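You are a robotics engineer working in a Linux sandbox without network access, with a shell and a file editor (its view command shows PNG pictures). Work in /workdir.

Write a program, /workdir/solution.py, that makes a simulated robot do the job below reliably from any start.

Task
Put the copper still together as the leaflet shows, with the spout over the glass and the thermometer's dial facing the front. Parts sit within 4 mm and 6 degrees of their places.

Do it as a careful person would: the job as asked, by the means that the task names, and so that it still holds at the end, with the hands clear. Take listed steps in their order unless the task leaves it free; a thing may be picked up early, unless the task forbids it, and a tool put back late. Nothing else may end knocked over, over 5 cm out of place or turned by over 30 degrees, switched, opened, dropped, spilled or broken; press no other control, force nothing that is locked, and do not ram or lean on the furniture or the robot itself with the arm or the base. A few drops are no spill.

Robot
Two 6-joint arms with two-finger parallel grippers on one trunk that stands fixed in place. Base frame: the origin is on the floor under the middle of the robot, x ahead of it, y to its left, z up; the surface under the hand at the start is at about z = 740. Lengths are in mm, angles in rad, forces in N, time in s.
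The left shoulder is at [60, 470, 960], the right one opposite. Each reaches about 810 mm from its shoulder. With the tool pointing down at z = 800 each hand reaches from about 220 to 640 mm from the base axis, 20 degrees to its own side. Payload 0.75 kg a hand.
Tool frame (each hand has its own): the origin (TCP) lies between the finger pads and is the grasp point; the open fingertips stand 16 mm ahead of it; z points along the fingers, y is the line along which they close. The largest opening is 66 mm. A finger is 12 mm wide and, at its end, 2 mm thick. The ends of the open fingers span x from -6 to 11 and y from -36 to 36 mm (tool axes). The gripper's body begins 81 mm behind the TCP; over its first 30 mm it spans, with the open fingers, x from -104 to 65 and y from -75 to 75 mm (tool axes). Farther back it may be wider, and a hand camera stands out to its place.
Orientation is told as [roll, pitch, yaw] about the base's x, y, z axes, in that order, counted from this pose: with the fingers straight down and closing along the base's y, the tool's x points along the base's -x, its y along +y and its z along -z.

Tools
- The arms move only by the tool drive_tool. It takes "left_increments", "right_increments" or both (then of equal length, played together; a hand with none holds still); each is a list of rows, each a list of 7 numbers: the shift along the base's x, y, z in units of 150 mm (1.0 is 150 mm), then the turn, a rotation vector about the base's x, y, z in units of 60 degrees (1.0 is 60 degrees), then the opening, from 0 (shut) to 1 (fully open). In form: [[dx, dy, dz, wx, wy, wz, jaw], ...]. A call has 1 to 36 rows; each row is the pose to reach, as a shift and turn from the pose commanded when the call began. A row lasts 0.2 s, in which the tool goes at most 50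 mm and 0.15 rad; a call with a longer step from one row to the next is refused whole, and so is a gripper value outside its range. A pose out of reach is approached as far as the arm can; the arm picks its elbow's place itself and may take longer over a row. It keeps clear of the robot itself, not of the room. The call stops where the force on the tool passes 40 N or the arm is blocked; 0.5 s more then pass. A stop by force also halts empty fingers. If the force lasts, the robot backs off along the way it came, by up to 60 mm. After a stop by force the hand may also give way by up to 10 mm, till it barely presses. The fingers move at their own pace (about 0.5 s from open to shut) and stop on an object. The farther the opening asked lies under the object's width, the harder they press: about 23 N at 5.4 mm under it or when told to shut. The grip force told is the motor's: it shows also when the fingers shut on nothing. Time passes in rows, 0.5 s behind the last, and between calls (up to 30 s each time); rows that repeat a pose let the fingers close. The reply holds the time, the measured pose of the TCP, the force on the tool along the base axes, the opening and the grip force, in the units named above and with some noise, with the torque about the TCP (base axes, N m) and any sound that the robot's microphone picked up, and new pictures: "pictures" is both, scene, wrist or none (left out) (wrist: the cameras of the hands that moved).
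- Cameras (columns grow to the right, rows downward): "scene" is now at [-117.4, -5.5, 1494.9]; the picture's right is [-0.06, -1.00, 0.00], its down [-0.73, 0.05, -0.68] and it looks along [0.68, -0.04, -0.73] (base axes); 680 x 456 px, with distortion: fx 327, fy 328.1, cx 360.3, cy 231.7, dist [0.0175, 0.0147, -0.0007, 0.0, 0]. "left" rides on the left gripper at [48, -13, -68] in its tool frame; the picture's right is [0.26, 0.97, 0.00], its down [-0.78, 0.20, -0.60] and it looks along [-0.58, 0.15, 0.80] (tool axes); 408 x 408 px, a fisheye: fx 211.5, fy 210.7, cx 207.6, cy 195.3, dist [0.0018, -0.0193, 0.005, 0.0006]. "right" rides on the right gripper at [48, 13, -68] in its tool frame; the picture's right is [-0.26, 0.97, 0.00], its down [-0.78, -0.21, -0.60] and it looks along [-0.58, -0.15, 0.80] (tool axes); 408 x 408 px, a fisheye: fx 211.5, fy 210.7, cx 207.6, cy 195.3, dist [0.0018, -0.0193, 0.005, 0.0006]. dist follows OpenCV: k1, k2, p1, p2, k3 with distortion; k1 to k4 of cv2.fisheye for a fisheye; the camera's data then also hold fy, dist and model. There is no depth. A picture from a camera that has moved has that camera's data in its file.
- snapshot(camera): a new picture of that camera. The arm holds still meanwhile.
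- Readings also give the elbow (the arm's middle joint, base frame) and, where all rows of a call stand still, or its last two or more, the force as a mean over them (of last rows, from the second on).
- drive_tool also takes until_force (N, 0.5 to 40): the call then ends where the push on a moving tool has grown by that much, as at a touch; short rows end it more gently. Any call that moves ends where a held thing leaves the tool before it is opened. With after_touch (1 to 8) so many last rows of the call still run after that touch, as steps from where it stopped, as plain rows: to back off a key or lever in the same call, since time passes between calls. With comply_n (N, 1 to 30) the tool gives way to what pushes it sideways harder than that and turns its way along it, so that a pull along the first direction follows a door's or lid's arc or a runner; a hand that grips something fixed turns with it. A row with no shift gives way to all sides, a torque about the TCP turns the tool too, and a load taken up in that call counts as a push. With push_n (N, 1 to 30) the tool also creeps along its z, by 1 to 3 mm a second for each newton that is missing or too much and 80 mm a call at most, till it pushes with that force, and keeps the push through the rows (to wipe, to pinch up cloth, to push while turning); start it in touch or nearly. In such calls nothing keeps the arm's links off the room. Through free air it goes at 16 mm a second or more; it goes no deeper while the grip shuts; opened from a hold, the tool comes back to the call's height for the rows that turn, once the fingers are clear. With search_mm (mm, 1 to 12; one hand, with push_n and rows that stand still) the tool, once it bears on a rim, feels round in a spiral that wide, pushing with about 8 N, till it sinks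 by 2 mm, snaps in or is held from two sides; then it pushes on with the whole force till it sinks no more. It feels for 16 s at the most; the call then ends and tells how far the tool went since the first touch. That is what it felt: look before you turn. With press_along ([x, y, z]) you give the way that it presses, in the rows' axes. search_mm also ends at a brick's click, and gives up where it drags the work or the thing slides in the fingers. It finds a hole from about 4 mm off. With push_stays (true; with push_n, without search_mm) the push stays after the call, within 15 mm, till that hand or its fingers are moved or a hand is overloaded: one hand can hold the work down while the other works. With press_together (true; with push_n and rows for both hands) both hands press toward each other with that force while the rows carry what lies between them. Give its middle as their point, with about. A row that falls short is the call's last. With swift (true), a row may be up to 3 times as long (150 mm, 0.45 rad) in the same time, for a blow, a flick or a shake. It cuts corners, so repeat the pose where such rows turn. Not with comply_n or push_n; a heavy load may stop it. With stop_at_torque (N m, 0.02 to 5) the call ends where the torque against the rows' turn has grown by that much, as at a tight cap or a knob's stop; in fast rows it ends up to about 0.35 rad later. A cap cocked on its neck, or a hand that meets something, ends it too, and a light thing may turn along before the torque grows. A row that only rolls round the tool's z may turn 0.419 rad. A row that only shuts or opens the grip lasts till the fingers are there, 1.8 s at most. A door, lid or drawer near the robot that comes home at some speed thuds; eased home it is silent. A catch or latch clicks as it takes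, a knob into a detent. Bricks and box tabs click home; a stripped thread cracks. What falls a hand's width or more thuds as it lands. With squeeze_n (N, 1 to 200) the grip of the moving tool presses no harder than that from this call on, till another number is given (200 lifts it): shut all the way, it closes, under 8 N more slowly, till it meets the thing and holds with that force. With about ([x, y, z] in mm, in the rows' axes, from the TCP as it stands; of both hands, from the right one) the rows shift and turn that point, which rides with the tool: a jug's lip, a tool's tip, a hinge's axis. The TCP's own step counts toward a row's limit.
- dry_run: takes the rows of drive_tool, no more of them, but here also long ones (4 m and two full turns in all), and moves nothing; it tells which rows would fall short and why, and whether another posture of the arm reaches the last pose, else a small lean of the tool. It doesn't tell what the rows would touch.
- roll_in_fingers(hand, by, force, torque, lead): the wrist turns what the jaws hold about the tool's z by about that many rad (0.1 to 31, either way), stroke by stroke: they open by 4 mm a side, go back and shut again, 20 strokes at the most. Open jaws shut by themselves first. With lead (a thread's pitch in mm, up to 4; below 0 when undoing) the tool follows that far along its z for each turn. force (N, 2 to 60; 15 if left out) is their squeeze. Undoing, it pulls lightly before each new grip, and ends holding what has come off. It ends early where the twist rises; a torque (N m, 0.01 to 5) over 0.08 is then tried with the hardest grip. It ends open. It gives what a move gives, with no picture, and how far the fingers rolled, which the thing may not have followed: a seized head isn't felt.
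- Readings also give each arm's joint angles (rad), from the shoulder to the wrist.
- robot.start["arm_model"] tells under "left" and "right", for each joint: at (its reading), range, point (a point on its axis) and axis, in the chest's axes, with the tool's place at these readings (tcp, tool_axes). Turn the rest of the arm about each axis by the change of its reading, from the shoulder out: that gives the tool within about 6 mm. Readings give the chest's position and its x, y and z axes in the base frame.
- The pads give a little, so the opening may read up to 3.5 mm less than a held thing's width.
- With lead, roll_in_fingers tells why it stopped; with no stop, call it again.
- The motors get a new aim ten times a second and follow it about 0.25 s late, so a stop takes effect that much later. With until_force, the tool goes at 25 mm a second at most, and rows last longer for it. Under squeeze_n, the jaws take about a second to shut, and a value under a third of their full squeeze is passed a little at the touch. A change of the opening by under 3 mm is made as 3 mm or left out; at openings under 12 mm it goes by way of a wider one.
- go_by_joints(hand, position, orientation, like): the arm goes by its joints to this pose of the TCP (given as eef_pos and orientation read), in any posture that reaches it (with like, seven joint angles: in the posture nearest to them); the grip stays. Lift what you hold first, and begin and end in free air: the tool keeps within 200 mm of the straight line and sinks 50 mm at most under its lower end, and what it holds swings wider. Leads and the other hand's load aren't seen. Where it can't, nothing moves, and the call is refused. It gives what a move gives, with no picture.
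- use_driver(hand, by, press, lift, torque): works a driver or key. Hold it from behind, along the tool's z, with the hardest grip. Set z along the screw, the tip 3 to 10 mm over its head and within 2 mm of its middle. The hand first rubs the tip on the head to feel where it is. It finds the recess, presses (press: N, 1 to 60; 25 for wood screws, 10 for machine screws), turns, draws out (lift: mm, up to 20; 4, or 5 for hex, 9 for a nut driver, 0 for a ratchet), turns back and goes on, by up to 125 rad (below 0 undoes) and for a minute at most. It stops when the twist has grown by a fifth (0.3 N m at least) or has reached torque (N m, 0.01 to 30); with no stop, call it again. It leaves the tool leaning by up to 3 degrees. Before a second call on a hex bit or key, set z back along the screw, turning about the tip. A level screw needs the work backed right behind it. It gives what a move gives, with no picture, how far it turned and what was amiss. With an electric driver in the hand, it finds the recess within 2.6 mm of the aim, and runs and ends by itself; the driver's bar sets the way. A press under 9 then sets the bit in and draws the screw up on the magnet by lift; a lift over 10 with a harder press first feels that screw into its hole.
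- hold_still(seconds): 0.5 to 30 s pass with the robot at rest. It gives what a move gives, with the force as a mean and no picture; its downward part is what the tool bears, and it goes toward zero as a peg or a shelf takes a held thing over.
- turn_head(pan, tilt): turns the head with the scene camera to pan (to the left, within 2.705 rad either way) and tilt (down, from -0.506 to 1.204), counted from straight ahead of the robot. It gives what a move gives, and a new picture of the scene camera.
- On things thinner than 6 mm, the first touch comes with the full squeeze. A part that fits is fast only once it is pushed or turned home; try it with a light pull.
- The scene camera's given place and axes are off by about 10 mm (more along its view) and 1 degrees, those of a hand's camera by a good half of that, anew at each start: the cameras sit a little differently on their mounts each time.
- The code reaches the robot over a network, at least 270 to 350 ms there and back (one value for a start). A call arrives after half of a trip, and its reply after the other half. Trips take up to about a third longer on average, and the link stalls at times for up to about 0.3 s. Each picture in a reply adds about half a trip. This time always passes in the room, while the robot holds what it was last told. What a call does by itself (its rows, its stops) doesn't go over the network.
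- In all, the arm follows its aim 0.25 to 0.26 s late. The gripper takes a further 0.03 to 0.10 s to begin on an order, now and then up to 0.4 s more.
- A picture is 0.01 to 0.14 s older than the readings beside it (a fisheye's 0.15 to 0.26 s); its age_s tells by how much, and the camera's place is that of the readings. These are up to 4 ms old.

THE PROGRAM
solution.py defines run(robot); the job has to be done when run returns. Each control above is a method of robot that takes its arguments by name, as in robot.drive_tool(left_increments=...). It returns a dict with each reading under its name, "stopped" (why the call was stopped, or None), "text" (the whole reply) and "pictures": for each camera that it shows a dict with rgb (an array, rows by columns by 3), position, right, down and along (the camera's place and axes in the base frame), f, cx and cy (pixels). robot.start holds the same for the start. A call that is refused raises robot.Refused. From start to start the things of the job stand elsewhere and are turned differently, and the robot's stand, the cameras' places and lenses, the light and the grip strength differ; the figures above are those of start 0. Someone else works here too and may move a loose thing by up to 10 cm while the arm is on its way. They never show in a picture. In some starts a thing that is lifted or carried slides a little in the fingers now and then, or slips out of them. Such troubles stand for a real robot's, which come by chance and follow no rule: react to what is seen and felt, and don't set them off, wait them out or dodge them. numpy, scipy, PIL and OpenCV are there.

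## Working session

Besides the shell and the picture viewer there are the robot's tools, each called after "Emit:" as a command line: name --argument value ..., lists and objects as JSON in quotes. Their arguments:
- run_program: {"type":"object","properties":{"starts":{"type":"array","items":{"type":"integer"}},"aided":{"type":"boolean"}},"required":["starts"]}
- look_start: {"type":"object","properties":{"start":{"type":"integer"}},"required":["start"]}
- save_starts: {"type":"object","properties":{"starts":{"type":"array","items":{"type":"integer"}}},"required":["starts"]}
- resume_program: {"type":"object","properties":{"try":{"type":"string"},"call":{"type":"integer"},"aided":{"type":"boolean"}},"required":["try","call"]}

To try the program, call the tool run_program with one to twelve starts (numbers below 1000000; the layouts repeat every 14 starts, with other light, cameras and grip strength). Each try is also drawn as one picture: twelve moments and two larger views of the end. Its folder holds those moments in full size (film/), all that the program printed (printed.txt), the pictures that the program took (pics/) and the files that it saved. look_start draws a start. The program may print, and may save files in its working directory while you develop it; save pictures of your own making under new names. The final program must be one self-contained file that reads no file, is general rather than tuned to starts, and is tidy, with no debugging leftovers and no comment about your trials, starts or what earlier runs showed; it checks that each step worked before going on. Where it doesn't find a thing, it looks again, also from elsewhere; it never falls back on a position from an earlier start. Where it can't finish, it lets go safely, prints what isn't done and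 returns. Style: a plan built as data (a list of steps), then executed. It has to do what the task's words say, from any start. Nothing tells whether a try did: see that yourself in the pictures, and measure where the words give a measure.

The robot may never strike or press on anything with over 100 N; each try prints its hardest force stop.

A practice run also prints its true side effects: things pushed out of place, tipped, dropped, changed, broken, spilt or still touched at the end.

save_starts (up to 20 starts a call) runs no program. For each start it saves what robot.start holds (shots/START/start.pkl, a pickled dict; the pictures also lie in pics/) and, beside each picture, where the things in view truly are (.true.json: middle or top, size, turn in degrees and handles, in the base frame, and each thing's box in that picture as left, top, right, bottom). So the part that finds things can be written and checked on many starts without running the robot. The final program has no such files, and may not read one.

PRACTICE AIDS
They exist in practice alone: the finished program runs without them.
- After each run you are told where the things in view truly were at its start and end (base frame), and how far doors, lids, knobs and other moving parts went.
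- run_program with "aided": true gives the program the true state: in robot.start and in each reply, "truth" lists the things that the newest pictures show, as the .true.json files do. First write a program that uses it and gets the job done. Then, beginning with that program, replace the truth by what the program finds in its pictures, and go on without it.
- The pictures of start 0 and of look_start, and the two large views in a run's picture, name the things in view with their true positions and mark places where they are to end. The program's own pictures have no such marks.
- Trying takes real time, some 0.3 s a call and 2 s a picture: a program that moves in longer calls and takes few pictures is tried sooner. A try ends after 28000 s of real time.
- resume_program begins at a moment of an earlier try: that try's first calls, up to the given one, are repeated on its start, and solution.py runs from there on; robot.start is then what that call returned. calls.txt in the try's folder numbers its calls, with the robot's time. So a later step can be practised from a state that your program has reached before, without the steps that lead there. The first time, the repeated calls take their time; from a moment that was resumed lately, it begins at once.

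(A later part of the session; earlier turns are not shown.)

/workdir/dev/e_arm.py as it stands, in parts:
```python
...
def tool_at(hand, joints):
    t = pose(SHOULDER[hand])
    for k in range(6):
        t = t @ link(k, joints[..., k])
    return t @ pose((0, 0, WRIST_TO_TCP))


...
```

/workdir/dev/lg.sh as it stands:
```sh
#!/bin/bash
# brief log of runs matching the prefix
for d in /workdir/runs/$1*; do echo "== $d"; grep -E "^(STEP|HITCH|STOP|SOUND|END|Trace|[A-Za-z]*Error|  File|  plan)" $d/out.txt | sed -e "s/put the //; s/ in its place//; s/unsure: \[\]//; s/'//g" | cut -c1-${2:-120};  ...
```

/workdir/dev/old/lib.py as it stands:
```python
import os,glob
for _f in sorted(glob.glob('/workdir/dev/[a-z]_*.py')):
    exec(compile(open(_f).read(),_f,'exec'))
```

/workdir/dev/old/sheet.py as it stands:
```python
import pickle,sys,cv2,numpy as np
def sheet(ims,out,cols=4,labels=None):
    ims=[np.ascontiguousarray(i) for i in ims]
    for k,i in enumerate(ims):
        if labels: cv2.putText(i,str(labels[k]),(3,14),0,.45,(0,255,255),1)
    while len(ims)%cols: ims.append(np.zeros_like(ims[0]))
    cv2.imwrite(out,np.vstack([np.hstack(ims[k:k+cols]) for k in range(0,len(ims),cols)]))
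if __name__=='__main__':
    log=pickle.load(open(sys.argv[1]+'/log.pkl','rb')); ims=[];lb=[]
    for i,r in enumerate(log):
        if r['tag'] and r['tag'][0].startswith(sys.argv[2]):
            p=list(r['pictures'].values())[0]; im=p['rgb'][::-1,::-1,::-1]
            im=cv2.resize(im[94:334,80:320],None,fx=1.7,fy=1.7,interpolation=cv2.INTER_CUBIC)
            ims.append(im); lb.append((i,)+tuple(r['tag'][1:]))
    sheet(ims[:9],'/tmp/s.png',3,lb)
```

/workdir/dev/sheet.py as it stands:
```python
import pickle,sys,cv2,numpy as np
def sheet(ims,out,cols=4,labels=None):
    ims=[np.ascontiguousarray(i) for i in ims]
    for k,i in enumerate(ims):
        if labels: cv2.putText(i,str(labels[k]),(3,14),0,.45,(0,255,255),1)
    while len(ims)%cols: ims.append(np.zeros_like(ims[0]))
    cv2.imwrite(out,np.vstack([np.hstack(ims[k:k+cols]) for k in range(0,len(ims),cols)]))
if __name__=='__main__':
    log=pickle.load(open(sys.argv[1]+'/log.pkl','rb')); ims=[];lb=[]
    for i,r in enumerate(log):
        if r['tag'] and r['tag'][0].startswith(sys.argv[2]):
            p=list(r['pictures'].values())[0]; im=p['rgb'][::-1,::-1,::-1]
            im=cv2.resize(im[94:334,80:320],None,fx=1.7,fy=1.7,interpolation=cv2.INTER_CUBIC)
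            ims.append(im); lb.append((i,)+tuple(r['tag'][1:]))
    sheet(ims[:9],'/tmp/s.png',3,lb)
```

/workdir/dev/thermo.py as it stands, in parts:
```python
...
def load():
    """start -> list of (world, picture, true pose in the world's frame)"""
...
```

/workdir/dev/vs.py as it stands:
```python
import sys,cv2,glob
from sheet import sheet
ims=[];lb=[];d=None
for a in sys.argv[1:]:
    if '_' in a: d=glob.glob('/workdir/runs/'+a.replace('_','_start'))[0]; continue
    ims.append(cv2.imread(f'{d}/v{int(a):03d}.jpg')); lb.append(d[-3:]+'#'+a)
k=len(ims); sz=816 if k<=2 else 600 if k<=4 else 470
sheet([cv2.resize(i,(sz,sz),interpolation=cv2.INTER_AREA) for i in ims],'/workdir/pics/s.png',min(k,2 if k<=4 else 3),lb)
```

Emit:
run_program --starts '[44,47,63,64,52,55]' --aided true

```text
start 44: the program ran to its end; ended at 1302 s after 375 calls; force stops 0; side effects: none; picture: runs/018_start44/film.png
truly, at the start (base frame, mm): still base middle [452.0, -56.0, 779.0], turned 0.0 degrees; spirit burner middle [623.0, 147.0, 758.0], turned 140.0 degrees; iron trivet middle [526.0, 309.0, 769.0], turned 143.0 degrees; copper pot middle [322.0, 326.0, 784.0], turned -116.0 degrees; onion head middle [725.0, 322.0, 779.0], turned -59.0 degrees; tasting glass middle [404.0, -383.0, 764.0], turned -124.0 degrees; cooling bucket middle [445.0, -262.0, 792.0], turned 70.0 degrees; swan neck pipe middle [635.0, -257.0, 799.0], turned -80.0 degrees; dial thermometer middle [706.0, -367.0, 766.0], turned -138.0 degrees
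truly, at the end (base frame, mm): still base middle [452.0, -56.0, 779.0], turned 0.0 degrees; iron trivet middle [366.0, -58.0, 777.0], turned 120.0 degrees; copper pot middle [369.0, -55.0, 842.0], turned -1.0 degrees; onion head middle [369.0, -56.0, 913.0], turned -49.0 degrees; tasting glass middle [584.0, -54.0, 780.0], turned -146.0 degrees; cooling bucket middle [528.0, -55.0, 864.0], turned 0.0 degrees; swan neck pipe middle [438.0, -55.0, 951.0], turned 0.0 degrees; dial thermometer middle [399.0, -55.0, 1011.0], turned 1.0 degrees

start 47: the program ran to its end; ended at 2272 s after 606 calls; force stops 0; side effects: none; picture: runs/018_start47/film.png
truly, at the start (base frame, mm): still base middle [338.0, 20.0, 779.0], turned 90.0 degrees; spirit burner middle [432.0, 481.0, 758.0], turned -16.0 degrees; iron trivet middle [646.0, 229.0, 769.0], turned -7.0 degrees; copper pot middle [457.0, 272.0, 784.0], turned -2.0 degrees; onion head middle [630.0, 454.0, 779.0], turned 133.0 degrees; tasting glass middle [457.0, -381.0, 764.0], turned 151.0 degrees; cooling bucket middle [348.0, -241.0, 792.0], turned 67.0 degrees; swan neck pipe middle [629.0, -219.0, 799.0], turned -72.0 degrees; dial thermometer middle [667.0, -335.0, 778.0], turned -72.0 degrees
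truly, at the end (base frame, mm): still base middle [305.0, 81.0, 779.0], turned 90.0 degrees; spirit burner middle [306.0, -5.0, 774.0], turned 94.0 degrees; iron trivet middle [308.0, -7.0, 777.0], turned -150.0 degrees; copper pot middle [306.0, -5.0, 842.0], turned 91.0 degrees; onion head middle [307.0, -5.0, 913.0], turned 72.0 degrees; tasting glass middle [306.0, 212.0, 780.0], turned 111.0 degrees; cooling bucket middle [304.0, 156.0, 864.0], turned 93.0 degrees; swan neck pipe middle [306.0, 65.0, 951.0], turned 91.0 degrees; dial thermometer middle [667.0, -338.0, 777.0], turned -76.0 degrees; pipe holder middle [639.0, -244.0, 770.0], turned -72.0 degrees; porch pitcher middle [860.0, -550.0, 812.0], turned -65.0 degrees
CRASH

start 63: the program ran to its end; ended at 549 s after 159 calls; force stops 0; side effects: none; picture: runs/018_start63/film.png
truly, at the start (base frame, mm): still base middle [423.0, -60.0, 779.0], turned -160.0 degrees; spirit burner middle [532.0, 132.0, 758.0], turned 132.0 degrees; iron trivet middle [651.0, 236.0, 769.0], turned -66.0 degrees; copper pot middle [407.0, 306.0, 784.0], turned 17.0 degrees; onion head middle [737.0, 382.0, 779.0], turned -173.0 degrees; tasting glass middle [471.0, -509.0, 764.0], turned -43.0 degrees; cooling bucket middle [493.0, -321.0, 792.0], turned 8.0 degrees; swan neck pipe middle [670.0, -310.0, 799.0], turned -108.0 degrees; dial thermometer middle [633.0, -477.0, 746.0], turned -32.0 degrees
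truly, at the end (base frame, mm): still base middle [423.0, -61.0, 779.0], turned -160.0 degrees; spirit burner middle [503.0, -32.0, 774.0], turned 42.0 degrees; iron trivet middle [480.0, 36.0, 782.0], turned 29.0 degrees; copper pot middle [377.0, 102.0, 784.0], turned -154.0 degrees; onion head middle [737.0, 382.0, 779.0], turned -173.0 degrees; tasting glass middle [471.0, -509.0, 764.0], turned -43.0 degrees; cooling bucket middle [493.0, -321.0, 792.0], turned 8.0 degrees; swan neck pipe middle [670.0, -310.0, 799.0], turned -108.0 degrees; dial thermometer middle [633.0, -477.0, 746.0], turned -32.0 degrees
Not done: put the trivet in its place
Not done: put the pot in its place
Not done: put the head in its place
Not done: put the glass in its place
Not done: put the bucket in its place
Not done: put the pipe in its place
Not done: put the thermometer in its place
Not done: check the whole still

start 64: the program ran to its end; ended at 807 s after 313 calls; force stops 0; side effects: none; picture: runs/018_start64/film.png
truly, at the start (base frame, mm): still base middle [377.0, 28.0, 779.0], turned -2.0 degrees; spirit burner middle [432.0, 461.0, 758.0], turned -178.0 degrees; iron trivet middle [679.0, 289.0, 769.0], turned 89.0 degrees; copper pot middle [440.0, 310.0, 784.0], turned -10.0 degrees; onion head middle [649.0, 513.0, 779.0], turned -146.0 degrees; tasting glass middle [544.0, -252.0, 764.0], turned -9.0 degrees; cooling bucket middle [484.0, -151.0, 792.0], turned -5.0 degrees; swan neck pipe middle [650.0, -186.0, 799.0], turned -91.0 degrees; dial thermometer middle [642.0, -344.0, 766.0], turned -40.0 degrees
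truly, at the end (base frame, mm): still base middle [377.0, 28.0, 779.0], turned -2.0 degrees; iron trivet middle [292.0, 33.0, 777.0], turned -2.0 degrees; copper pot middle [293.0, 31.0, 842.0], turned -1.0 degrees; onion head middle [292.0, 32.0, 913.0], turned -148.0 degrees; tasting glass middle [508.0, 24.0, 780.0], turned -81.0 degrees; cooling bucket middle [453.0, 26.0, 864.0], turned -2.0 degrees; swan neck pipe middle [362.0, 29.0, 951.0], turned -2.0 degrees; dial thermometer middle [324.0, 31.0, 1011.0], turned -3.0 degrees

start 52: the program ran to its end; ended at 1354 s after 384 calls; force stops 0; side effects: none; picture: runs/018_start52/film.png
truly, at the start (base frame, mm): still base middle [470.0, -5.0, 779.0], turned 0.0 degrees; spirit burner middle [348.0, 368.0, 758.0], turned 48.0 degrees; iron trivet middle [646.0, 315.0, 769.0], turned 52.0 degrees; copper pot middle [410.0, 226.0, 784.0], turned 147.0 degrees; onion head middle [618.0, 483.0, 779.0], turned 138.0 degrees; tasting glass middle [515.0, -407.0, 764.0], turned -67.0 degrees; cooling bucket middle [399.0, -285.0, 792.0], turned -12.0 degrees; swan neck pipe middle [594.0, -256.0, 799.0], turned -86.0 degrees; dial thermometer middle [650.0, -432.0, 746.0], turned -5.0 degrees; pipe holder middle [596.0, -283.0, 770.0], turned -86.0 degrees
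truly, at the end (base frame, mm): still base middle [470.0, -5.0, 779.0], turned 0.0 degrees; spirit burner middle [385.0, -5.0, 774.0], turned -153.0 degrees; iron trivet middle [385.0, -2.0, 777.0], turned -1.0 degrees; copper pot middle [386.0, -6.0, 842.0], turned 0.0 degrees; onion head middle [385.0, -6.0, 913.0], turned 16.0 degrees; tasting glass middle [602.0, -6.0, 780.0], turned 25.0 degrees; cooling bucket middle [546.0, -4.0, 864.0], turned 0.0 degrees; swan neck pipe middle [437.0, -57.0, 761.0], turned -88.0 degrees; dial thermometer middle [482.0, -160.0, 746.0], turned -136.0 degrees
Not done: put the pipe in its place
Not done: put the thermometer in its place
Not done: check the whole still

start 55: the program ran to its end; ended at 604 s after 250 calls; force stops 0; side effects: none; picture: runs/018_start55/film.png
truly, at the start (base frame, mm): still base middle [346.0, -73.0, 779.0], turned -98.0 degrees; spirit burner middle [652.0, -91.0, 758.0], turned 1.0 degrees; iron trivet middle [618.0, 169.0, 769.0], turned -124.0 degrees; copper pot middle [329.0, 238.0, 784.0], turned -24.0 degrees; onion head middle [513.0, 339.0, 779.0], turned 96.0 degrees; tasting glass middle [457.0, -424.0, 764.0], turned -114.0 degrees; cooling bucket middle [311.0, -387.0, 792.0], turned 17.0 degrees; swan neck pipe middle [654.0, -253.0, 799.0], turned -104.0 degrees; dial thermometer middle [626.0, -415.0, 766.0], turned -131.0 degrees; pipe holder middle [647.0, -280.0, 770.0], turned -104.0 degrees
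truly, at the end (base frame, mm): still base middle [346.0, -73.0, 779.0], turned -98.0 degrees; iron trivet middle [356.0, 9.0, 777.0], turned 142.0 degrees; copper pot middle [357.0, 12.0, 842.0], turned -98.0 degrees; onion head middle [356.0, 12.0, 913.0], turned -173.0 degrees; tasting glass middle [328.0, -203.0, 780.0], turned 148.0 degrees; cooling bucket middle [335.0, -147.0, 864.0], turned -98.0 degrees; swan neck pipe middle [347.0, -56.0, 951.0], turned -98.0 degrees; dial thermometer middle [352.0, -18.0, 1011.0], turned -97.0 degrees
```

```bash
cd /workdir/dev; ./lg.sh 018_start44 110; ./lg.sh 018_start64 110; ./lg.sh 018_start55 110; ./lg.sh 018_start63 110
```

```text
== /workdir/runs/018_start44
STEP c0 t0 find the base and the parts unsure: [base, pot, bucket, head, holder, burner, glass, trivet, pipe, 
STEP c23 t57 burner unsure: [base, pot, bucket, head, holder, burner, glass, trivet, pipe, thermometer]
  plan burner: left cost 1.4 (direct 1.4) width 47.9 swivel 0 tilt 24
STEP c119 t369 trivet 
  plan trivet: left cost 0.0 (direct 0.0) width 3.8 swivel 0 tilt 0
STEP c141 t408 pot 
  plan pot: left cost 0.2 (direct 0.2) width 52.6 swivel 0 tilt 16
STEP c165 t451 head 
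  plan head: left cost 0.8 (direct 0.8) width 21 swivel 0 tilt 32
STEP c192 t511 glass 
  plan glass: right cost 2.9 (direct 2.9) width 7.0 swivel 0 tilt 32
SOUND 205 [heard: thud]
STOP right stopped in row 13 (right hand): the held thing left the tool; the commanded pose is now the measure
HITCH the glass has slipped out of the fingers
STEP c205 t545 burner unsure: [base, bucket, holder, glass, pipe]
STEP c266 t1084 glass 
  plan glass: right cost 3.7 (direct 3.7) width 7.0 swivel 0 tilt 50
STEP c292 t1135 bucket 
  plan bucket: right cost 0.4 (direct 0.4) width 21.2 swivel 0 tilt 16
STEP c317 t1177 pipe 
  plan pipe: right cost 0.9 (direct 0.9) width 11.9 swivel 0 tilt 34
STEP c343 t1220 thermometer 
  plan thermometer: right cost 8.4 (direct 14.1) width 33.4 swivel 0 tilt 27
STEP c365 t1270 check the whole still 
END clock 1301.7 real 1731 cpu 468
== /workdir/runs/018_start64
STEP c0 t0 find the base and the parts unsure: [base, pot, bucket, head, holder, burner, glass, trivet, pipe, 
STEP c23 t55 burner unsure: [base, pot, bucket, head, holder, burner, glass, trivet, pipe, thermometer]
  plan burner: left cost 0.7 (direct 0.7) width 47.9 swivel 0 tilt 0
STEP c106 t344 trivet 
  plan trivet: left cost 0.2 (direct 0.2) width 3.8 swivel 0 tilt 16
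STEP c126 t385 pot 
  plan pot: left cost 0.0 (direct 0.0) width 52.6 swivel 0 tilt 0
STEP c145 t418 head 
  plan head: left cost 0.1 (direct 0.1) width 21 swivel 0 tilt 8
STEP c168 t471 glass 
  plan glass: right cost 2.6 (direct 2.6) width 7.0 swivel 0 tilt 24
STEP c189 t521 bucket 
  plan bucket: right cost 0.3 (direct 0.3) width 21.2 swivel 0 tilt 16
STEP c215 t566 bucket 
  plan bucket: left cost 0.2 (direct 0.2) width 21.2 swivel 0 tilt 8
STEP c245 t625 pipe 
  plan pipe: right cost 0.9 (direct 0.9) width 11.9 swivel 0 tilt 34
STEP c272 t684 head unsure: [head]
STEP c282 t724 thermometer 
  plan thermometer: right cost 2.4 (direct 2.4) width 11.4 swivel 0 tilt 40
STEP c303 t766 check the whole still 
END clock 806.4 real 883 cpu 92
== /workdir/runs/018_start55
STEP c0 t0 find the base and the parts unsure: [base, pot, bucket, head, holder, burner, glass, trivet, pipe, 
STEP c23 t56 burner unsure: [base, pot, bucket, head, holder, burner, glass, trivet, pipe, thermometer]
  plan burner: right cost 3.3 (direct 3.3) width 47.9 swivel 0 tilt 40
STEP c94 t278 trivet 
  plan trivet: left cost 0.1 (direct 0.1) width 3.8 swivel 0 tilt 8
STEP c114 t324 pot 
  plan pot: left cost 0.0 (direct 0.0) width 52.6 swivel 0 tilt 0
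STEP c135 t360 head 
  plan head: left cost 0.1 (direct 0.1) width 21 swivel 0 tilt 8
STEP c156 t400 glass 
  plan glass: right cost 0.0 (direct 0.0) width 39.0 swivel 0 tilt 0
STEP c176 t448 bucket 
  plan bucket: right cost 0.1 (direct 0.1) width 21.2 swivel 0 tilt 8
STEP c195 t485 glass unsure: [glass]
STEP c200 t498 pipe 
  plan pipe: right cost 1.9 (direct 1.9) width 11.9 swivel 0 tilt 21
STEP c221 t538 thermometer 
  plan thermometer: right cost 0.8 (direct 0.8) width 11.4 swivel 0 tilt 24
STEP c242 t578 check the whole still 
END clock 603.4 real 695 cpu 78
== /workdir/runs/018_start63
STEP c0 t0 find the base and the parts unsure: [base, pot, bucket, head, holder, burner, glass, trivet, pipe, 
STEP c23 t56 burner unsure: [base, pot, bucket, head, holder, burner, glass, trivet, pipe, thermometer]
  plan burner: left cost 1.8 (direct 1.8) width 47.9 swivel 0 tilt 24
STEP c81 t249 trivet 
  plan trivet: left cost 0.5 (direct 0.5) width 3.8 swivel 0 tilt 24
STEP c103 t297 pot 
  plan pot: left cost 0.8 (direct 0.8) width 52.6 swivel 0 tilt 32
STOP left None [left hand out of reach, approached as far as the arm can: row 11 (row 11: joint 2 at its end (
HITCH the left arm was stopped
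STEP c122 t351 burner unsure: [base]
STOP left stopped in row 9 (left hand): the held thing left the tool; the commanded pose is now the measured o
HITCH the pot has slipped out of the fingers
STEP c124 t357 burner unsure: [base, pot, burner, trivet]
STEP c142 t436 trivet 
  plan trivet: left cost inf (direct inf) width 3.8 swivel 0 tilt 73
HITCH no hand can move the trivet
STEP c142 t436 trivet unsure: [trivet]
  plan trivet: left cost inf (direct inf) width 3.8 swivel 0 tilt 72
HITCH no hand can move the trivet
STEP c144 t448 trivet unsure: [trivet]
  plan trivet: left cost inf (direct inf) width 3.8 swivel 0 tilt 72
HITCH no hand can move the trivet
STEP c146 t460 trivet unsure: [trivet]
  plan trivet: left cost inf (direct inf) width 3.8 swivel 0 tilt 72
HITCH no hand can move the trivet
STEP c148 t472 trivet unsure: [trivet]
  plan trivet: left cost inf (direct inf) width 3.8 swivel 0 tilt 72
HITCH no hand can move the trivet
STEP c150 t485 trivet unsure: [trivet]
  plan trivet: left cost inf (direct inf) width 3.8 swivel 0 tilt 72
HITCH no hand can move the trivet
STEP c152 t497 trivet unsure: [trivet]
  plan trivet: left cost inf (direct inf) width 3.8 swivel 0 tilt 72
HITCH no hand can move the trivet
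STEP c154 t510 trivet unsure: [trivet]
  plan trivet: left cost inf (direct inf) width 3.8 swivel 0 tilt 72
HITCH no hand can move the trivet
STEP c156 t522 trivet unsure: [trivet]
  plan trivet: left cost inf (direct inf) width 3.8 swivel 0 tilt 72
HITCH no hand can move the trivet
END clock 549.2 real 667 cpu 166
```

```bash
cd /workdir/dev && sed -n '/plan pot/,/STEP c142/p' ../runs/018_start63/out.txt | cut -c1-210 | head -40; ./lg.sh 018_start47 100 | tail -42
```

```text
  plan pot: left cost 0.8 (direct 0.8) width 52.6 swivel 0 tilt 32
   #39 c107 l left 0.78/0.7 pot 0.74/1.0 pot [-0.4  7.3  0.1] yaw 0.1 tilt 0.1/0
    approach 28: off 51.8 mm 0.5 deg [ -0.7   0.8 -51.7]
   #40 c109 l left 0.81/0.8 pot 0.68/0.8 pot [-0.4  7.2  0.1] yaw 0.1 tilt 0.1/0
    approach 0: off 27.9 mm 0.3 deg [  0.3  -1.2 -27.9]
   #41 c111 l left 0.78/0.7 pot 0.64/0.6 pot [-0.4  7.2  0.1] yaw 0.1 tilt 0.1/0
    approach 0: off 1.4 mm 0.2 deg [-0.1 -1.4  0.3]
    closed: width 53.7 of 52.6, grip off [-1.3  0.   0.6  0.1  0.2 -0.3]
   #42 c114 l pot 0.58/1.7 pot [-0.2  6.3  0.1] yaw 1.1 tilt 0.2/0
  to base [-85.   0.  58.] 0
      jump pot 0.15 1.4 -> 0.76 [-8.3 19.4 -4.6 13.1  6.4 -5.5]
      swing pot 0.78 [-8.4 19.6 -4.6 13.2  6.5 -5.6]
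   #43 c117 l POT! 0.76/5.9 pot 0.78/1.8 base 0.98/0.3 TRIV! 0.22/0.2 hold 0.78/0.2 buck 0.78/0.9 pipe 0.73/0.3 pot [1.4 7.  0.9] yaw 0.6 tilt 13.7/12
      swing pot 0.76 [-12.   31.   14.9  19.9   7.4  -1.7]
   #44 c119 l POT! 0.10/1.3 pot 0.76/4.8 base 0.81/0.6 hold 0.89/0.3 pipe 0.72/0.2 pot [1.3 7.4 1.3] yaw 0.2 tilt 16.6/16
    to 14 [ 0. -0. -0.] off [-10.8  14.    9.9] [-3.3, 6.4, 18.9] true [-75.1 -28.   65.5] yaw -0 tilt 16
      swing pot 0.64 [-35.6  64.4  52.5  47.8  22.5   9.3]
   #45 c121 l POT! 0.01/0.1 pot 0.64/3.4 base 0.90/0.3 hold 0.86/0.3 pipe 0.85/0.1 pot [0.4 6.5 1. ] yaw 0.0 tilt 43.8/45
    to 14 [ 0. -0. -0.] off [-33.3  49.3  10. ] [-6.0, 7.4, 27.8] true [-56.1 -83.9  55.5] yaw 14 tilt 45
STOP left None ['left hand out of reach, approached as far as the arm can: row 11 (row 11: joint 2 at its end (1 is at the shoulder); short by 4.0 mm and 0.035 rad)']
HITCH the left arm was stopped
STEP c122 t351 put the burner in its place unsure: ['base']
      swing pot 0.17 [ 19.9 -69.3  22.4 -60.3 -13.8   3.6]
   #46 c123 l POT! 0.05/0.5 BASE! 0.00/0.0 TRIV! 0.00/0.0 BURN! 0.13/0.3 pot [-19.8  27.7 -17.1] yaw -12.1 tilt 24.5/70
STOP left stopped in row 9 (left hand): the held thing left the tool; the commanded pose is now the measured one []
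HITCH the pot has slipped out of the fingers
STEP c124 t357 put the burner in its place unsure: ['base', 'pot', 'burner', 'trivet']
   #47 c127 l left 0.74/0.6 base 0.77/0.8 hold 0.88/0.7 TRIV! 0.02/0.2 buck 0.69/0.7 pipe 0.81/0.7 burn 0.78/0.3 base [1.2 6.6 0.4] yaw 0.4 tilt 0.1/0
    confirm base: seen True moved 0.2 0.0 settled True [1.2 6.6 0.4] yaw 0.4 tilt 0.1/0
   #48 c129 l left 0.83/0.8 base 0.68/0.9 TRIV! 0.05/0.9 hold 0.92/0.2 pipe 0.79/0.3 burn 0.68/0.5 pot [1.5 2.1 0. ] yaw -26.0 tilt 0.0/0
    confirm pot: seen True moved 5.9 26.7 settled True [-0.6  7.8 -0. ] yaw 0.7 tilt 0.3/0
   #49 c131 l left 0.66/0.5 base 0.64/0.4 pot 0.67/1.0 TRIV! 0.04/0.2 burn 0.33/0.4 pot [-1.3  6.5  0.3] yaw 0.8 tilt 0.2/0
    confirm pot: seen True moved 1.6 0.1 settled True [-1.3  6.5  0.3] yaw 0.8 tilt 0.2/0
      jump burner 0.55 1.9 -> 0.95 [-0.2  0.3  0.8 -0.2  0.5 -0. ]
   #50 c133 l left 0.58/1.0 base 0.63/0.6 TRIV! 0.00/0.1 pot 0.76/0.5 burn 0.95/0.2 buck 0.95/0.8 burner [0.9 6.1 1.4] yaw -0.0 tilt 0.4/0
    confirm burner: seen True moved 0.9 0.6 settled False [0.9 6.1 1.4] yaw -0.0 tilt 0.4/0
   #51 c137 r righ 0.40/0.4 base 0.68/1.4 TRIV! 0.06/0.8 pot 0.68/0.3 burn 0.76/0.6 burner [0.8 5.8 0.8] yaw 0.0 tilt 0.4/0
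    confirm burner: seen True moved 0.7 0.3 settled True [0.8 5.8 0.8] yaw 0.0 tilt 0.4/0
   #52 c139 r righ 0.37/0.7 base 0.74/1.0 TRIV! 0.07/1.4 pot 0.81/0.5 burn 0.74/0.4 trivet [ 19.6 -61.5  -4.8] yaw 51.1 tilt 0.0/73
    confirm trivet: seen True moved 55.7 81.3 settled True [0.7 6.6 0.9] yaw 0.3 tilt 73.0/73
== /workdir/runs/018_start47
STEP c0 t0 find the base and the parts unsure: [base, pot, bucket, head, holder, burner, glass, triv
STEP c23 t58 burner unsure: [base, pot, bucket, head, holder, burner, glass, trivet, pipe, thermomet
  plan burner: left cost 0.9 (direct 0.9) width 47.9 swivel 0 tilt 8
HITCH the place for the burner doesnt show
STEP c222 t941 burner unsure: [base]
  plan burner: left cost 0.7 (direct 0.7) width 47.9 swivel 0 tilt 0
STEP c257 t1016 trivet 
  plan trivet: left cost 0.1 (direct 0.1) width 3.8 swivel 0 tilt 8
STEP c279 t1059 pot 
  plan pot: left cost 0.0 (direct 0.0) width 52.6 swivel 0 tilt 0
STEP c304 t1100 head 
  plan head: left cost 0.0 (direct 0.0) width 21 swivel 0 tilt 0
STEP c326 t1150 glass 
  plan glass: right cost 4.6 (direct inf) width 39.0 swivel 0 tilt 24
STEP c347 t1207 glass 
  plan glass: left cost 0.6 (direct 0.6) width 39.0 swivel 0 tilt 24
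STEP c367 t1259 bucket 
  plan bucket: right cost 1.0 (direct 1.0) width 21.2 swivel 0 tilt 32
STEP c394 t1311 pipe 
  plan pipe: right cost 2.1 (direct 2.1) width 13.3 swivel 0 tilt 32
STEP c418 t1356 thermometer 
  plan thermometer: left cost inf (direct inf) width 11.4 swivel -14 tilt 96
HITCH no hand can move the thermometer
STEP c418 t1356 thermometer unsure: [thermometer]
HITCH the thermometer cant be found
STEP c576 t2121 thermometer unsure: [thermometer]
Traceback (most recent call last):
  File "/workdir/dev/lib.py", line 102, in dev_run
  File "/workdir/dev/k_run.py", line 119, in run
  File "/workdir/dev/k_run.py", line 63, in attempt
  File "/workdir/dev/j_act.py", line 93, in account
  File "/workdir/dev/j_act.py", line 120, in locate
  File "/workdir/dev/h_world.py", line 293, in look
  File "/workdir/dev/h_world.py", line 88, in snapshot
  File "/workdir/dev/lib.py", line 91, in f
RuntimeError: dev time cap
END clock 2272.1 real 2705 cpu 661
```

```bash
cd /workdir/dev && python3 vs.py 018_63 41 46 && sed -n '/plan trivet/,/plan pot/p' ../runs/018_start63/out.txt | head -24 | cut -c1-200 | tail -12
```

```text
    to 14 [-0. -0. -0.] off [-0.1  0.6 12.4] [1.8, -0.3, 1.1] true [-84.4  -1.6  19.5] yaw 120 tilt 1
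   #37 c100 l triv 0.69/0.8 base 0.79/0.7 burn 0.68/0.4 trivet [2.4 6.6 1. ] yaw -0.1 tilt 0.5/0
    to -3.0 [0. 0. 0.] off [ 0.3 -0.4  0.8] [-1.1, 1.5, 7.6] true [-84.   -0.6   8.5] yaw 120 tilt 0
   #38 c103 l left 0.80/1.6 base 0.75/0.2 triv 0.76/0.5 burn 0.61/0.5 trivet [2.5 6.1 0.2] yaw 0.0 tilt 0.1/0
    released true [-84.   -0.6   8.5] yaw 120 tilt 0
  check pot 352.6 -58.1 mm tilt 0.2 turn -3.2 true [-110.5 -350.3    0.5] yaw 177 tilt 0
STEP c103 t297 put the pot in its place unsure: []
  check pot 352.6 -58.1 mm tilt 0.2 turn -3.2 true [-110.5 -350.3    0.5] yaw 177 tilt 0
  plan pot: left cost 0.8 (direct 0.8) width 52.6 swivel 0 tilt 32
  plan trivet: left cost inf (direct inf) width 3.8 swivel 0 tilt 73
HITCH no hand can move the trivet
STEP c142 t436 put the trivet in its place unsure: ['trivet']
```

View /workdir/pics/s.png

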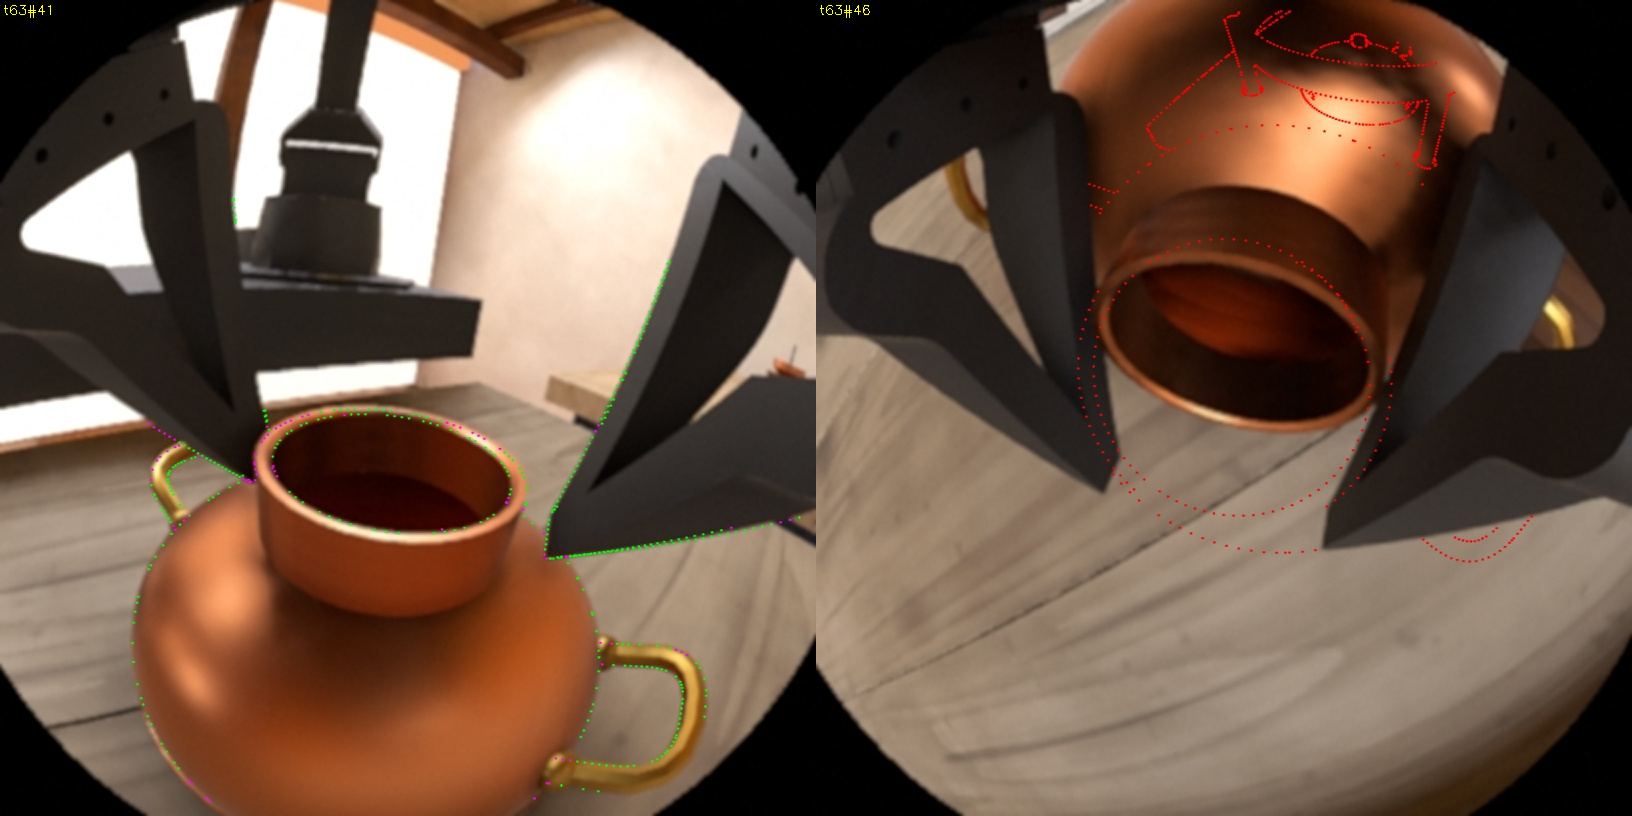

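```bash
cd /workdir/dev && cat vs.py | head -20; python3 vs.py 018_63 42 43 44 45; python3 - <<'EOF'
import pickle,numpy as np
np.set_printoptions(precision=2,suppress=True,linewidth=200)
raw,fol=pickle.load(open('../runs/018_start63/raw.pkl','rb'))
for c,k,kw,r in raw:
    if 111<=c<=124: print(c,k,len(kw.get('left_increments',[])),r.get('clock'),r.get('left_eef_pos'),r.get('left_orientation'),r.get('left_width'),r.get('left_contact_force'))
for n in (42,43,44,45):
    t=pickle.load(open(f'../runs/018_start63/w{n:03d}.pkl','rb'))['truth']; print(n,[(k,t[k]['centre'],t[k]['tilt']) for k in('pot','trivet')])
EOF
```

```text
import sys,cv2,glob
from sheet import sheet
ims=[];lb=[];d=None
for a in sys.argv[1:]:
    if '_' in a: d=glob.glob('/workdir/runs/'+a.replace('_','_start'))[0]; continue
    ims.append(cv2.imread(f'{d}/v{int(a):03d}.jpg')); lb.append(d[-3:]+'#'+a)
k=len(ims); sz=816 if k<=2 else 600 if k<=4 else 470
sheet([cv2.resize(i,(sz,sz),interpolation=cv2.INTER_AREA) for i in ims],'/workdir/pics/s.png',min(k,2 if k<=4 else 3),lb)
111 snapshot 0 None None None None None
112 drive_tool 2 319.7 [407.3, 309.2, 833.2] [0.121, -0.553, 2.152] 53.7 [6.9, -4.8, -0.3]
113 drive_tool 8 322.2 [406.6, 310.3, 864.5] [0.125, -0.559, 2.148] 53.2 [0.2, -0.7, -7.3]
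114 snapshot 0 None None None None None
115 drive_tool 30 329.8 [506.4, 14.0, 946.4] [-0.129, -0.364, -0.505] 52.1 [-9.4, 9.6, -5.1]
116 drive_tool 6 331.9 [507.2, -21.6, 913.9] [-0.028, -0.502, -0.832] 52.1 [1.4, -1.4, 0.4]
117 snapshot 0 None None None None None
118 drive_tool 13 338.1 [480.9, 7.1, 894.5] [-0.035, -0.18, -0.752] 52.9 [-3.3, 6.4, 18.9]
119 snapshot 0 None None None None None
120 drive_tool 13 344.8 [424.2, 65.7, 858.6] [0.003, 0.263, -0.787] 49.4 [-6.0, 7.4, 27.8]
121 snapshot 0 None None None None None
122 drive_tool 17 350.9 [388.5, 109.6, 825.9] [-0.002, 0.602, -0.836] 48.3 [6.7, -7.0, 12.8]
123 snapshot 0 None None None None None
124 drive_tool 14 356.9 [361.6, 121.9, 874.6] [-0.005, 0.618, -0.839] 0.0 [-0.4, 1.2, 0.3]
42 [('pot', [408.0, 310.0, 815.0], 0), ('trivet', [504.0, -29.0, 777.0], 0)]
43 [('pot', [508.0, -38.0, 861.0], 12), ('trivet', [504.0, -29.0, 777.0], 0)]
44 [('pot', [484.0, -9.0, 849.0], 16), ('trivet', [498.0, -21.0, 787.0], 16)]
45 [('pot', [447.0, 37.0, 839.0], 45), ('trivet', [484.0, 9.0, 793.0], 45)]
```

View /workdir/pics/s.png

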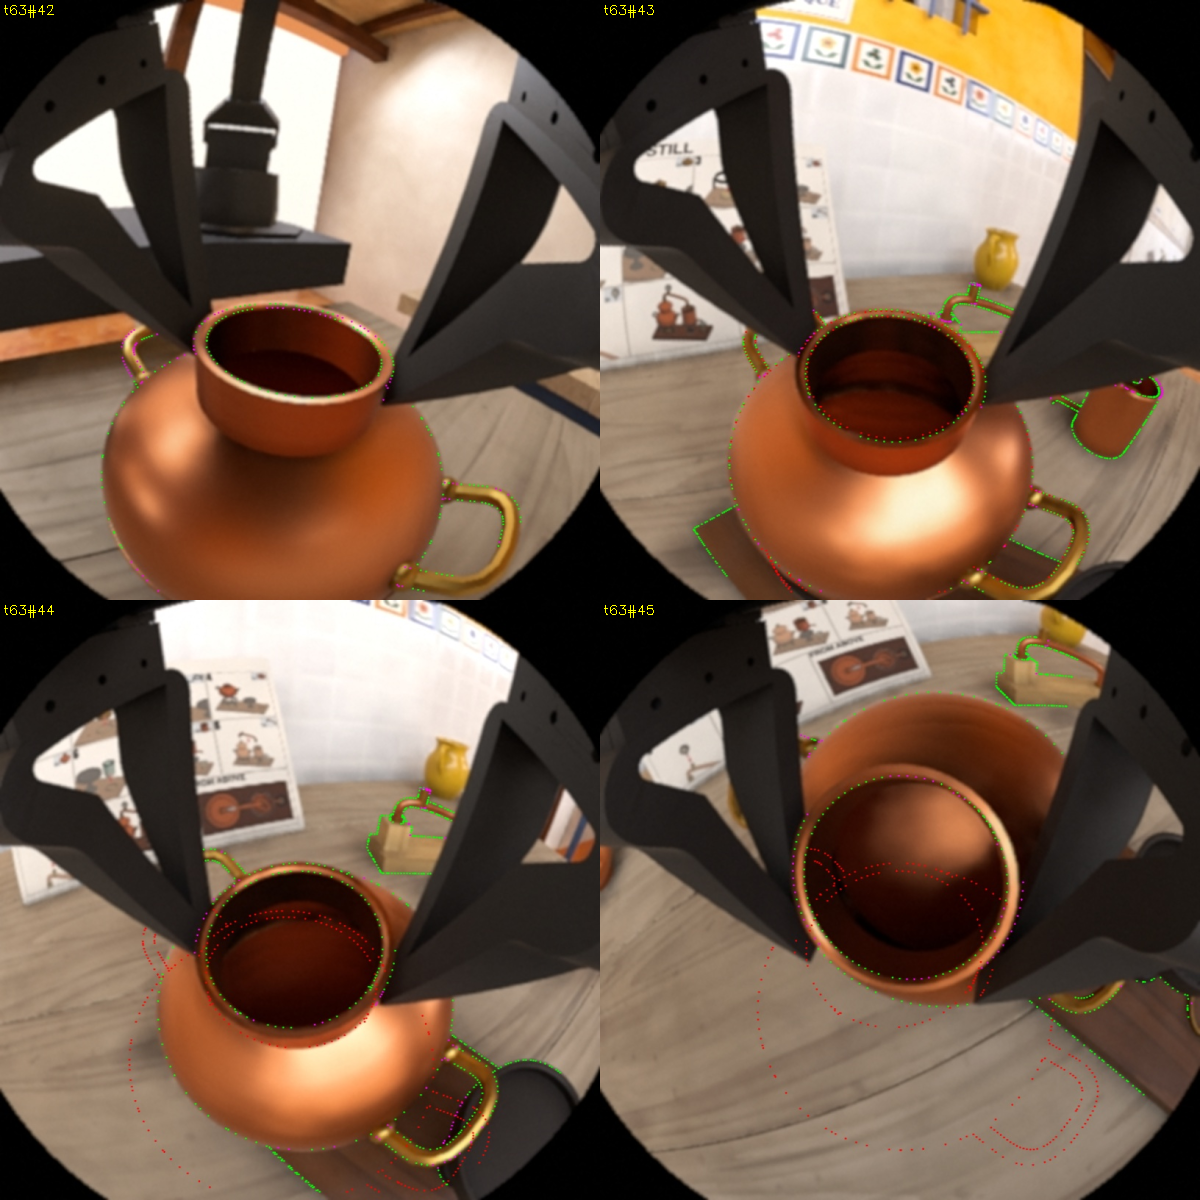

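```bash
cd /workdir/dev && cat > fo.py <<'EOF'
# fo.py run a b : follow errors
from lib import *
import sys
d=glob.glob('/workdir/runs/'+sys.argv[1].replace('_','_start'))[0]; a,b=map(int,sys.argv[2:4])
raw,fol=pickle.load(open(d+'/raw.pkl','rb'))
np.set_printoptions(precision=1,suppress=True,linewidth=200)
for f in fol:
    if a<=f['call']<=b:
        h=f['hand']; g=f['path'][-1]
        print(f['call'],h,len(f['path']),'goal',tool_at(h,g)[:3,3],'err',(tool_at(h,f['end'])-tool_at(h,g))[:3,3],'jerr',1000*(f['end']-g),'way',1000*(g-f['start']),'sides',f['sides'].astype(int),'play',1000*f['play'][1:3])
EOF
python3 fo.py 018_63 105 122
```

```text
105 left 9 goal [433.1 274.8 901.2] err [-1.3 -0.6 -0.4] jerr [-0.6 -2.7  5.9 -5.1 -3.  -2.9] way [  319.4  -182.9   200.6  -132.3   827.5 -5099.7] sides [ 1 -1  1 -1  1 -1] play [22.1  7.5]
108 left 2 goal [415.8 295.8 856.8] err [0.6 0.3 0.3] jerr [ 2.3  3.3 -6.1 -2.   6.2  0.6] way [  18.8  -26.9  208.4    8.5 -183.4   -7.4] sides [ 1 -1  1  1 -1 -1] play [22.   7.5]
110 left 1 goal [406.8 307.2 833.3] err [ 0.2  1.1 -0.1] jerr [ 3.4 -0.7  1.4 -1.  -0.8  7. ] way [  7.9  -5.1  99.    6.7 -95.   -7.7] sides [ 1 -1  1  1 -1 -1] play [22.1  7.5]
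113 left 2 goal [407.4 309.2 867.9] err [-0.8  1.1 -3.4] jerr [ 0.6  6.9  3.4  1.5 -2.8 -3.1] way [  0.3 -59.3 -23.2   0.2  80.8  16.4] sides [ 1 -1 -1  1  1  1] play [22.1  7.5]
116 left 9 goal [507.8 -21.6 920.6] err [-0.6 -0.  -6.7] jerr [ -0.1  17.5 -16.3  -2.1  15.9  -4.7] way [-320.1  253.1 -682.8 -174.1 -642.8 2749.6] sides [-1  1  1  1 -1 -1] play [22.2  7.6]
118 left 1 goal [472.9  14.  848.5] err [ 8.  -6.9 46. ] jerr [  3.2 -65.4 -15.6  -3.7 -10.3 -10.8] way [  -6.4  264.6 -377.8   19.9  523.6  -89.8] sides [-1  1 -1  1  1 -1] play [22.3  7.6]
120 left 2 goal [424.9  66.3 840.6] err [-0.7 -0.6 18. ] jerr [ -0.6 -38.7  14.3  -3.1   9.1  27.1] way [ -8.   91.1  14.   15.7 353.9  -5.1] sides [-1  1  1  1  1 -1] play [25.3  6.6]
122 left 4 goal [389.5 124.6 822.6] err [ -1.  -15.    3.3] jerr [   6.2  -52.1   59.4  -84.9  -88.7 -197.4] way [ -4.8 126.7  -5.1  93.8 295.6 247.4] sides [-1  1 -1  1  1  1] play [25.3  6.6]
```

```bash
cd /workdir/dev && grep -E "confirm|poll|HITCH|STEP" ../runs/018_start47/out.txt | awk '/STEP c222/{exit}1' | sed -e 's/    confirm//; s/settled/st/; s/True/T/g; s/False/F/g' | cut -c1-130 | head -90
```

```text
STEP c0 t0 find the base and the parts unsure: ['base', 'pot', 'bucket', 'head', 'holder', 'burner', 'glass', 'trivet', 'pipe', 't
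STEP c23 t58 put the burner in its place unsure: ['base', 'pot', 'bucket', 'head', 'holder', 'burner', 'glass', 'trivet', 'pipe', 
 base: seen T moved 0.5 0.0 st T [8.9 1.  0.5] yaw -0.6 tilt 0.0/0
 pot: seen T moved 0.2 0.0 st T [9.9 1.2 0.1] yaw 0.4 tilt 0.1/0
 bucket: seen T moved 0.8 122.3 st T [ 19.4 -24.7   0. ] yaw -81.5 tilt 0.0/0
 bucket: seen T moved 0.4 141.5 st F [-19.3 -28.3  -0. ] yaw 137.0 tilt 0.0/0
 bucket: seen T moved 0.4 108.0 st F [-3.   0.3  0.1] yaw 29.0 tilt 0.0/0
 bucket: seen T moved 0.6 29.5 st T [ 7.2 -1.8  0. ] yaw -0.5 tilt 0.1/0
 bucket: seen T moved 0.5 179.7 st F [ -9.1 -39.    0. ] yaw 179.8 tilt 0.0/0
 bucket: seen T moved 0.3 179.6 st T [ 6.9 -1.   0. ] yaw 0.2 tilt 0.1/0
 bucket: seen T moved 0.7 0.1 st T [ 6.3 -1.3  0. ] yaw 0.2 tilt 0.1/0
 head: seen T moved 1.3 0.0 st T [ 9.8  0.5 -0. ] yaw -0.0 tilt 0.0/0
 head: seen T moved 0.8 0.0 st T [ 9.   0.6 -0. ] yaw -0.0 tilt 0.0/0
 holder: seen T moved 0.2 0.0 st T [ 7.  -2.4  0.3] yaw -0.1 tilt 0.1/0
 burner: seen T moved 0.9 0.0 st T [9.7 1.  0. ] yaw 0.0 tilt 0.0/0
 burner: seen T moved 0.9 0.0 st T [8.9 0.6 0. ] yaw 0.0 tilt 0.0/0
 glass: seen T moved 3.7 0.0 st T [ 6.1 -1.   0.1] yaw 0.0 tilt 0.0/0
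 glass: seen T moved 0.3 0.0 st T [ 5.9 -0.8  0.1] yaw 0.0 tilt 0.0/0
 trivet: seen F moved 0.1 0.0 st F [-490.5 -663.9   -0. ] yaw -54.5 tilt 0.0/0
 trivet: seen F moved 0.1 0.0 st F [-490.5 -664.    -0. ] yaw -54.5 tilt 0.0/0
 trivet: seen T moved 1.5 0.1 st T [9.7 0.4 0. ] yaw -0.2 tilt 0.0/0
 trivet: seen T moved 0.4 0.1 st T [10.   0.4  0. ] yaw -0.2 tilt 0.1/0
 pipe: seen T moved 0.0 0.0 st T [ 7.9 -1.2  0.8] yaw 0.0 tilt 0.1/0
      poll 1 views 13/13 [-50.  125.8  81.8] yaw -20.0 tilt 0.1/0
      poll 2 views 15/14 [-49.9 123.5  81.8] yaw -26.2 tilt 0.1/0
 thermometer: seen F moved 0.0 0.0 st F [-49.9 126.5  81.8] yaw -26.2 tilt 0.1/0
      poll 3 views 7/6 [-40.2 149.8  81.7] yaw 79.8 tilt 0.1/0
 thermometer: seen T moved 25.5 68.5 st F [-39.4 149.8  81.7] yaw 85.3 tilt 0.1/0
      poll 4 views 6/0 [-48.4 140.8  81.7] yaw -62.7 tilt 0.1/0
 thermometer: seen F moved 0.0 0.0 st F [-39.4 149.8  81.7] yaw 85.3 tilt 0.1/0
      poll 1 views 8/8 [-120.2  194.7  -25.4] yaw -4.0 tilt 62.7/0
      poll 2 views 1/0 [-20.2 208.8 -12.5] yaw -52.0 tilt 0.0/0
 thermometer: seen T moved 103.8 77.8 st F [-19.6 207.6 -12.5] yaw -51.2 tilt 0.0/0
      poll 3 views 2/0 [-13.6 186.6 -12.5] yaw 4.9 tilt 0.0/0
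 thermometer: seen T moved 21.6 53.1 st F [-13.6 186.7 -12.5] yaw 1.9 tilt 0.0/0
      poll 4 views -5/0 [-13.6 186.7 -12.5] yaw -2.1 tilt 0.0/0
 thermometer: seen F moved 0.0 0.0 st F [-13.6 186.7 -12.5] yaw 1.9 tilt 0.0/0
      poll 5 views -10/0 [-24.1 212.3 -12.5] yaw -50.1 tilt 0.0/0
 thermometer: seen F moved 0.0 0.0 st F [-13.6 186.8 -12.5] yaw 1.9 tilt 0.0/0
      poll 1 views 7/6 [-117.5  -18.5  -12.5] yaw -20.0 tilt 0.0/0
      poll 2 views 6/5 [-45.6 130.6  81.6] yaw -28.1 tilt 0.1/0
 thermometer: seen F moved 0.0 0.0 st F [-117.5  -18.1  -12.5] yaw -18.7 tilt 0.0/0
      poll 3 views 11/8 [-47.1 123.1  81.6] yaw -28.1 tilt 0.1/0
 thermometer: seen T moved 183.6 9.4 st F [-46.9 122.8  81.6] yaw -28.1 tilt 0.1/0
      poll 4 views 15/13 [ 49.6  -2.6 -12.5] yaw -20.0 tilt 0.0/0
 thermometer: seen F moved 0.0 0.0 st F [-46.9 122.8  81.6] yaw -28.1 tilt 0.1/0
      poll 1 views 16/16 [ 20.7 -30.8 -25.4] yaw 0.0 tilt 62.7/0
      poll 2 views 12/10 [-60.5 127.7  81.6] yaw 7.9 tilt 0.1/0
 thermometer: seen F moved 0.0 0.0 st F [ 20.5 -30.7 -25.4] yaw -2.8 tilt 62.7/0
      poll 3 views 10/9 [-69.6 166.7  81.6] yaw 55.9 tilt 0.1/0
 thermometer: seen F moved 0.0 0.0 st F [ 20.5 -30.7 -25.4] yaw -2.8 tilt 62.7/0
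      poll 1 views 19/15 [ 244.3 -259.5  -25.4] yaw -48.0 tilt 62.7/0
      poll 1 views 9/7 [-332.5  155.5  -12.5] yaw -20.0 tilt 0.0/0
      poll 2 views 13/11 [-311.    27.   -25.4] yaw -88.0 tilt 62.7/0
 thermometer: seen T moved 133.1 89.3 st F [-310.7   27.6  -25.4] yaw -85.5 tilt 62.7/0
      poll 3 views 0/0 [-57.7 136.5  81.6] yaw -0.1 tilt 0.1/0
 thermometer: seen F moved 0.0 0.0 st F [-310.7   27.6  -25.4] yaw -85.5 tilt 62.7/0
      poll 4 views 12/8 [-60.7 145.5  81.6] yaw 31.9 tilt 0.1/0
 thermometer: seen T moved 305.2 85.9 st F [-60.5 145.5  81.6] yaw 32.4 tilt 0.1/0
      poll 1 views 1/0 [-322.8  -53.3  -25.4] yaw 0.0 tilt 62.7/0
      poll 2 views 0/0 [-57.7 136.4  81.6] yaw -0.0 tilt 0.1/0
 thermometer: seen F moved 0.1 0.0 st F [-322.9  -52.4  -25.4] yaw 0.9 tilt 62.7/0
      poll 3 views 0/0 [-57.7 136.4  81.6] yaw -0.0 tilt 0.1/0
 thermometer: seen F moved 0.0 0.0 st F [-322.9  -52.4  -25.4] yaw 0.9 tilt 62.7/0
      poll 1 views 10/8 [-39.7 139.4  81.6] yaw -8.1 tilt 0.1/0
      poll 1 views 17/16 [115.9 207.9 -25.4] yaw 60.0 tilt 62.7/0
      poll 2 views 14/9 [-56.2 136.5  81.6] yaw 72.0 tilt 0.1/0
 thermometer: seen F moved 0.0 0.0 st F [116.1 207.7 -25.4] yaw 60.6 tilt 62.7/0
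      poll 3 views 17/15 [-47.2 160.5  81.6] yaw -12.1 tilt 0.1/0
 thermometer: seen T moved 197.5 93.5 st F [-47.  160.8  81.5] yaw -12.7 tilt 0.1/0
      poll 4 views 13/13 [-115.7  174.8  -25.4] yaw -16.0 tilt 62.7/0
 thermometer: seen T moved 130.9 62.7 st F [-116.3  175.4  -25.4] yaw -10.3 tilt 62.7/0
      poll 1 views 0/0 [-57.8 136.4  81.6] yaw -0.0 tilt 0.1/0
      poll 1 views 16/12 [-130.5  635.2  -32.4] yaw -84.0 tilt 90.0/0
      poll 2 views 24/15 [-129.5  634.   -32.4] yaw -84.0 tilt 90.0/0
 thermometer: seen F moved 0.9 1.3 st F [-130.2  631.6  -32.4] yaw -85.2 tilt 90.0/0
      poll 3 views 20/19 [-136.   590.3  -32.4] yaw 24.0 tilt 90.0/0
 thermometer: seen F moved 0.1 0.0 st F [-130.3  631.5  -32.4] yaw -85.2 tilt 90.0/0
      poll 1 views 0/0 [-57.8 136.8  81.5] yaw -0.0 tilt 0.1/0
      poll 1 views 32/31 [-362.5  537.   -32.4] yaw 72.0 tilt 90.0/0
      poll 2 views 65/65 [-353.3  556.   -22.2] yaw 63.3 tilt 92.6/0
 thermometer: seen T moved 11.8 169.7 st F [-352.3  555.1  -22.2] yaw 61.5 tilt 92.6/0
      poll 3 views 96/93 [-362.1  539.6  -22.3] yaw 41.2 tilt 92.6/0
 thermometer: seen T moved 3.8 160.0 st F [-361.9  539.6  -22.2] yaw 41.5 tilt 92.6/0
      poll 4 views 89/85 [-361.9  539.6  -22.2] yaw 41.5 tilt 92.6/0
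 thermometer: seen F moved 0.0 0.0 st F [-361.9  539.6  -22.2] yaw 41.5 tilt 92.6/0
      poll 5 views 99/96 [-357.1  537.   -22.3] yaw 73.8 tilt 92.6/0
 thermometer: seen T moved 1.1 31.2 st F [-356.4  538.5  -22.3] yaw 72.7 tilt 92.6/0
      poll 6 views 123/116 [-364.7  544.   -22.3] yaw 1.3 tilt 92.6/0
 thermometer: seen T moved 0.4 70.1 st F [-364.7  543.7  -22.3] yaw 2.6 tilt 92.6/0
```

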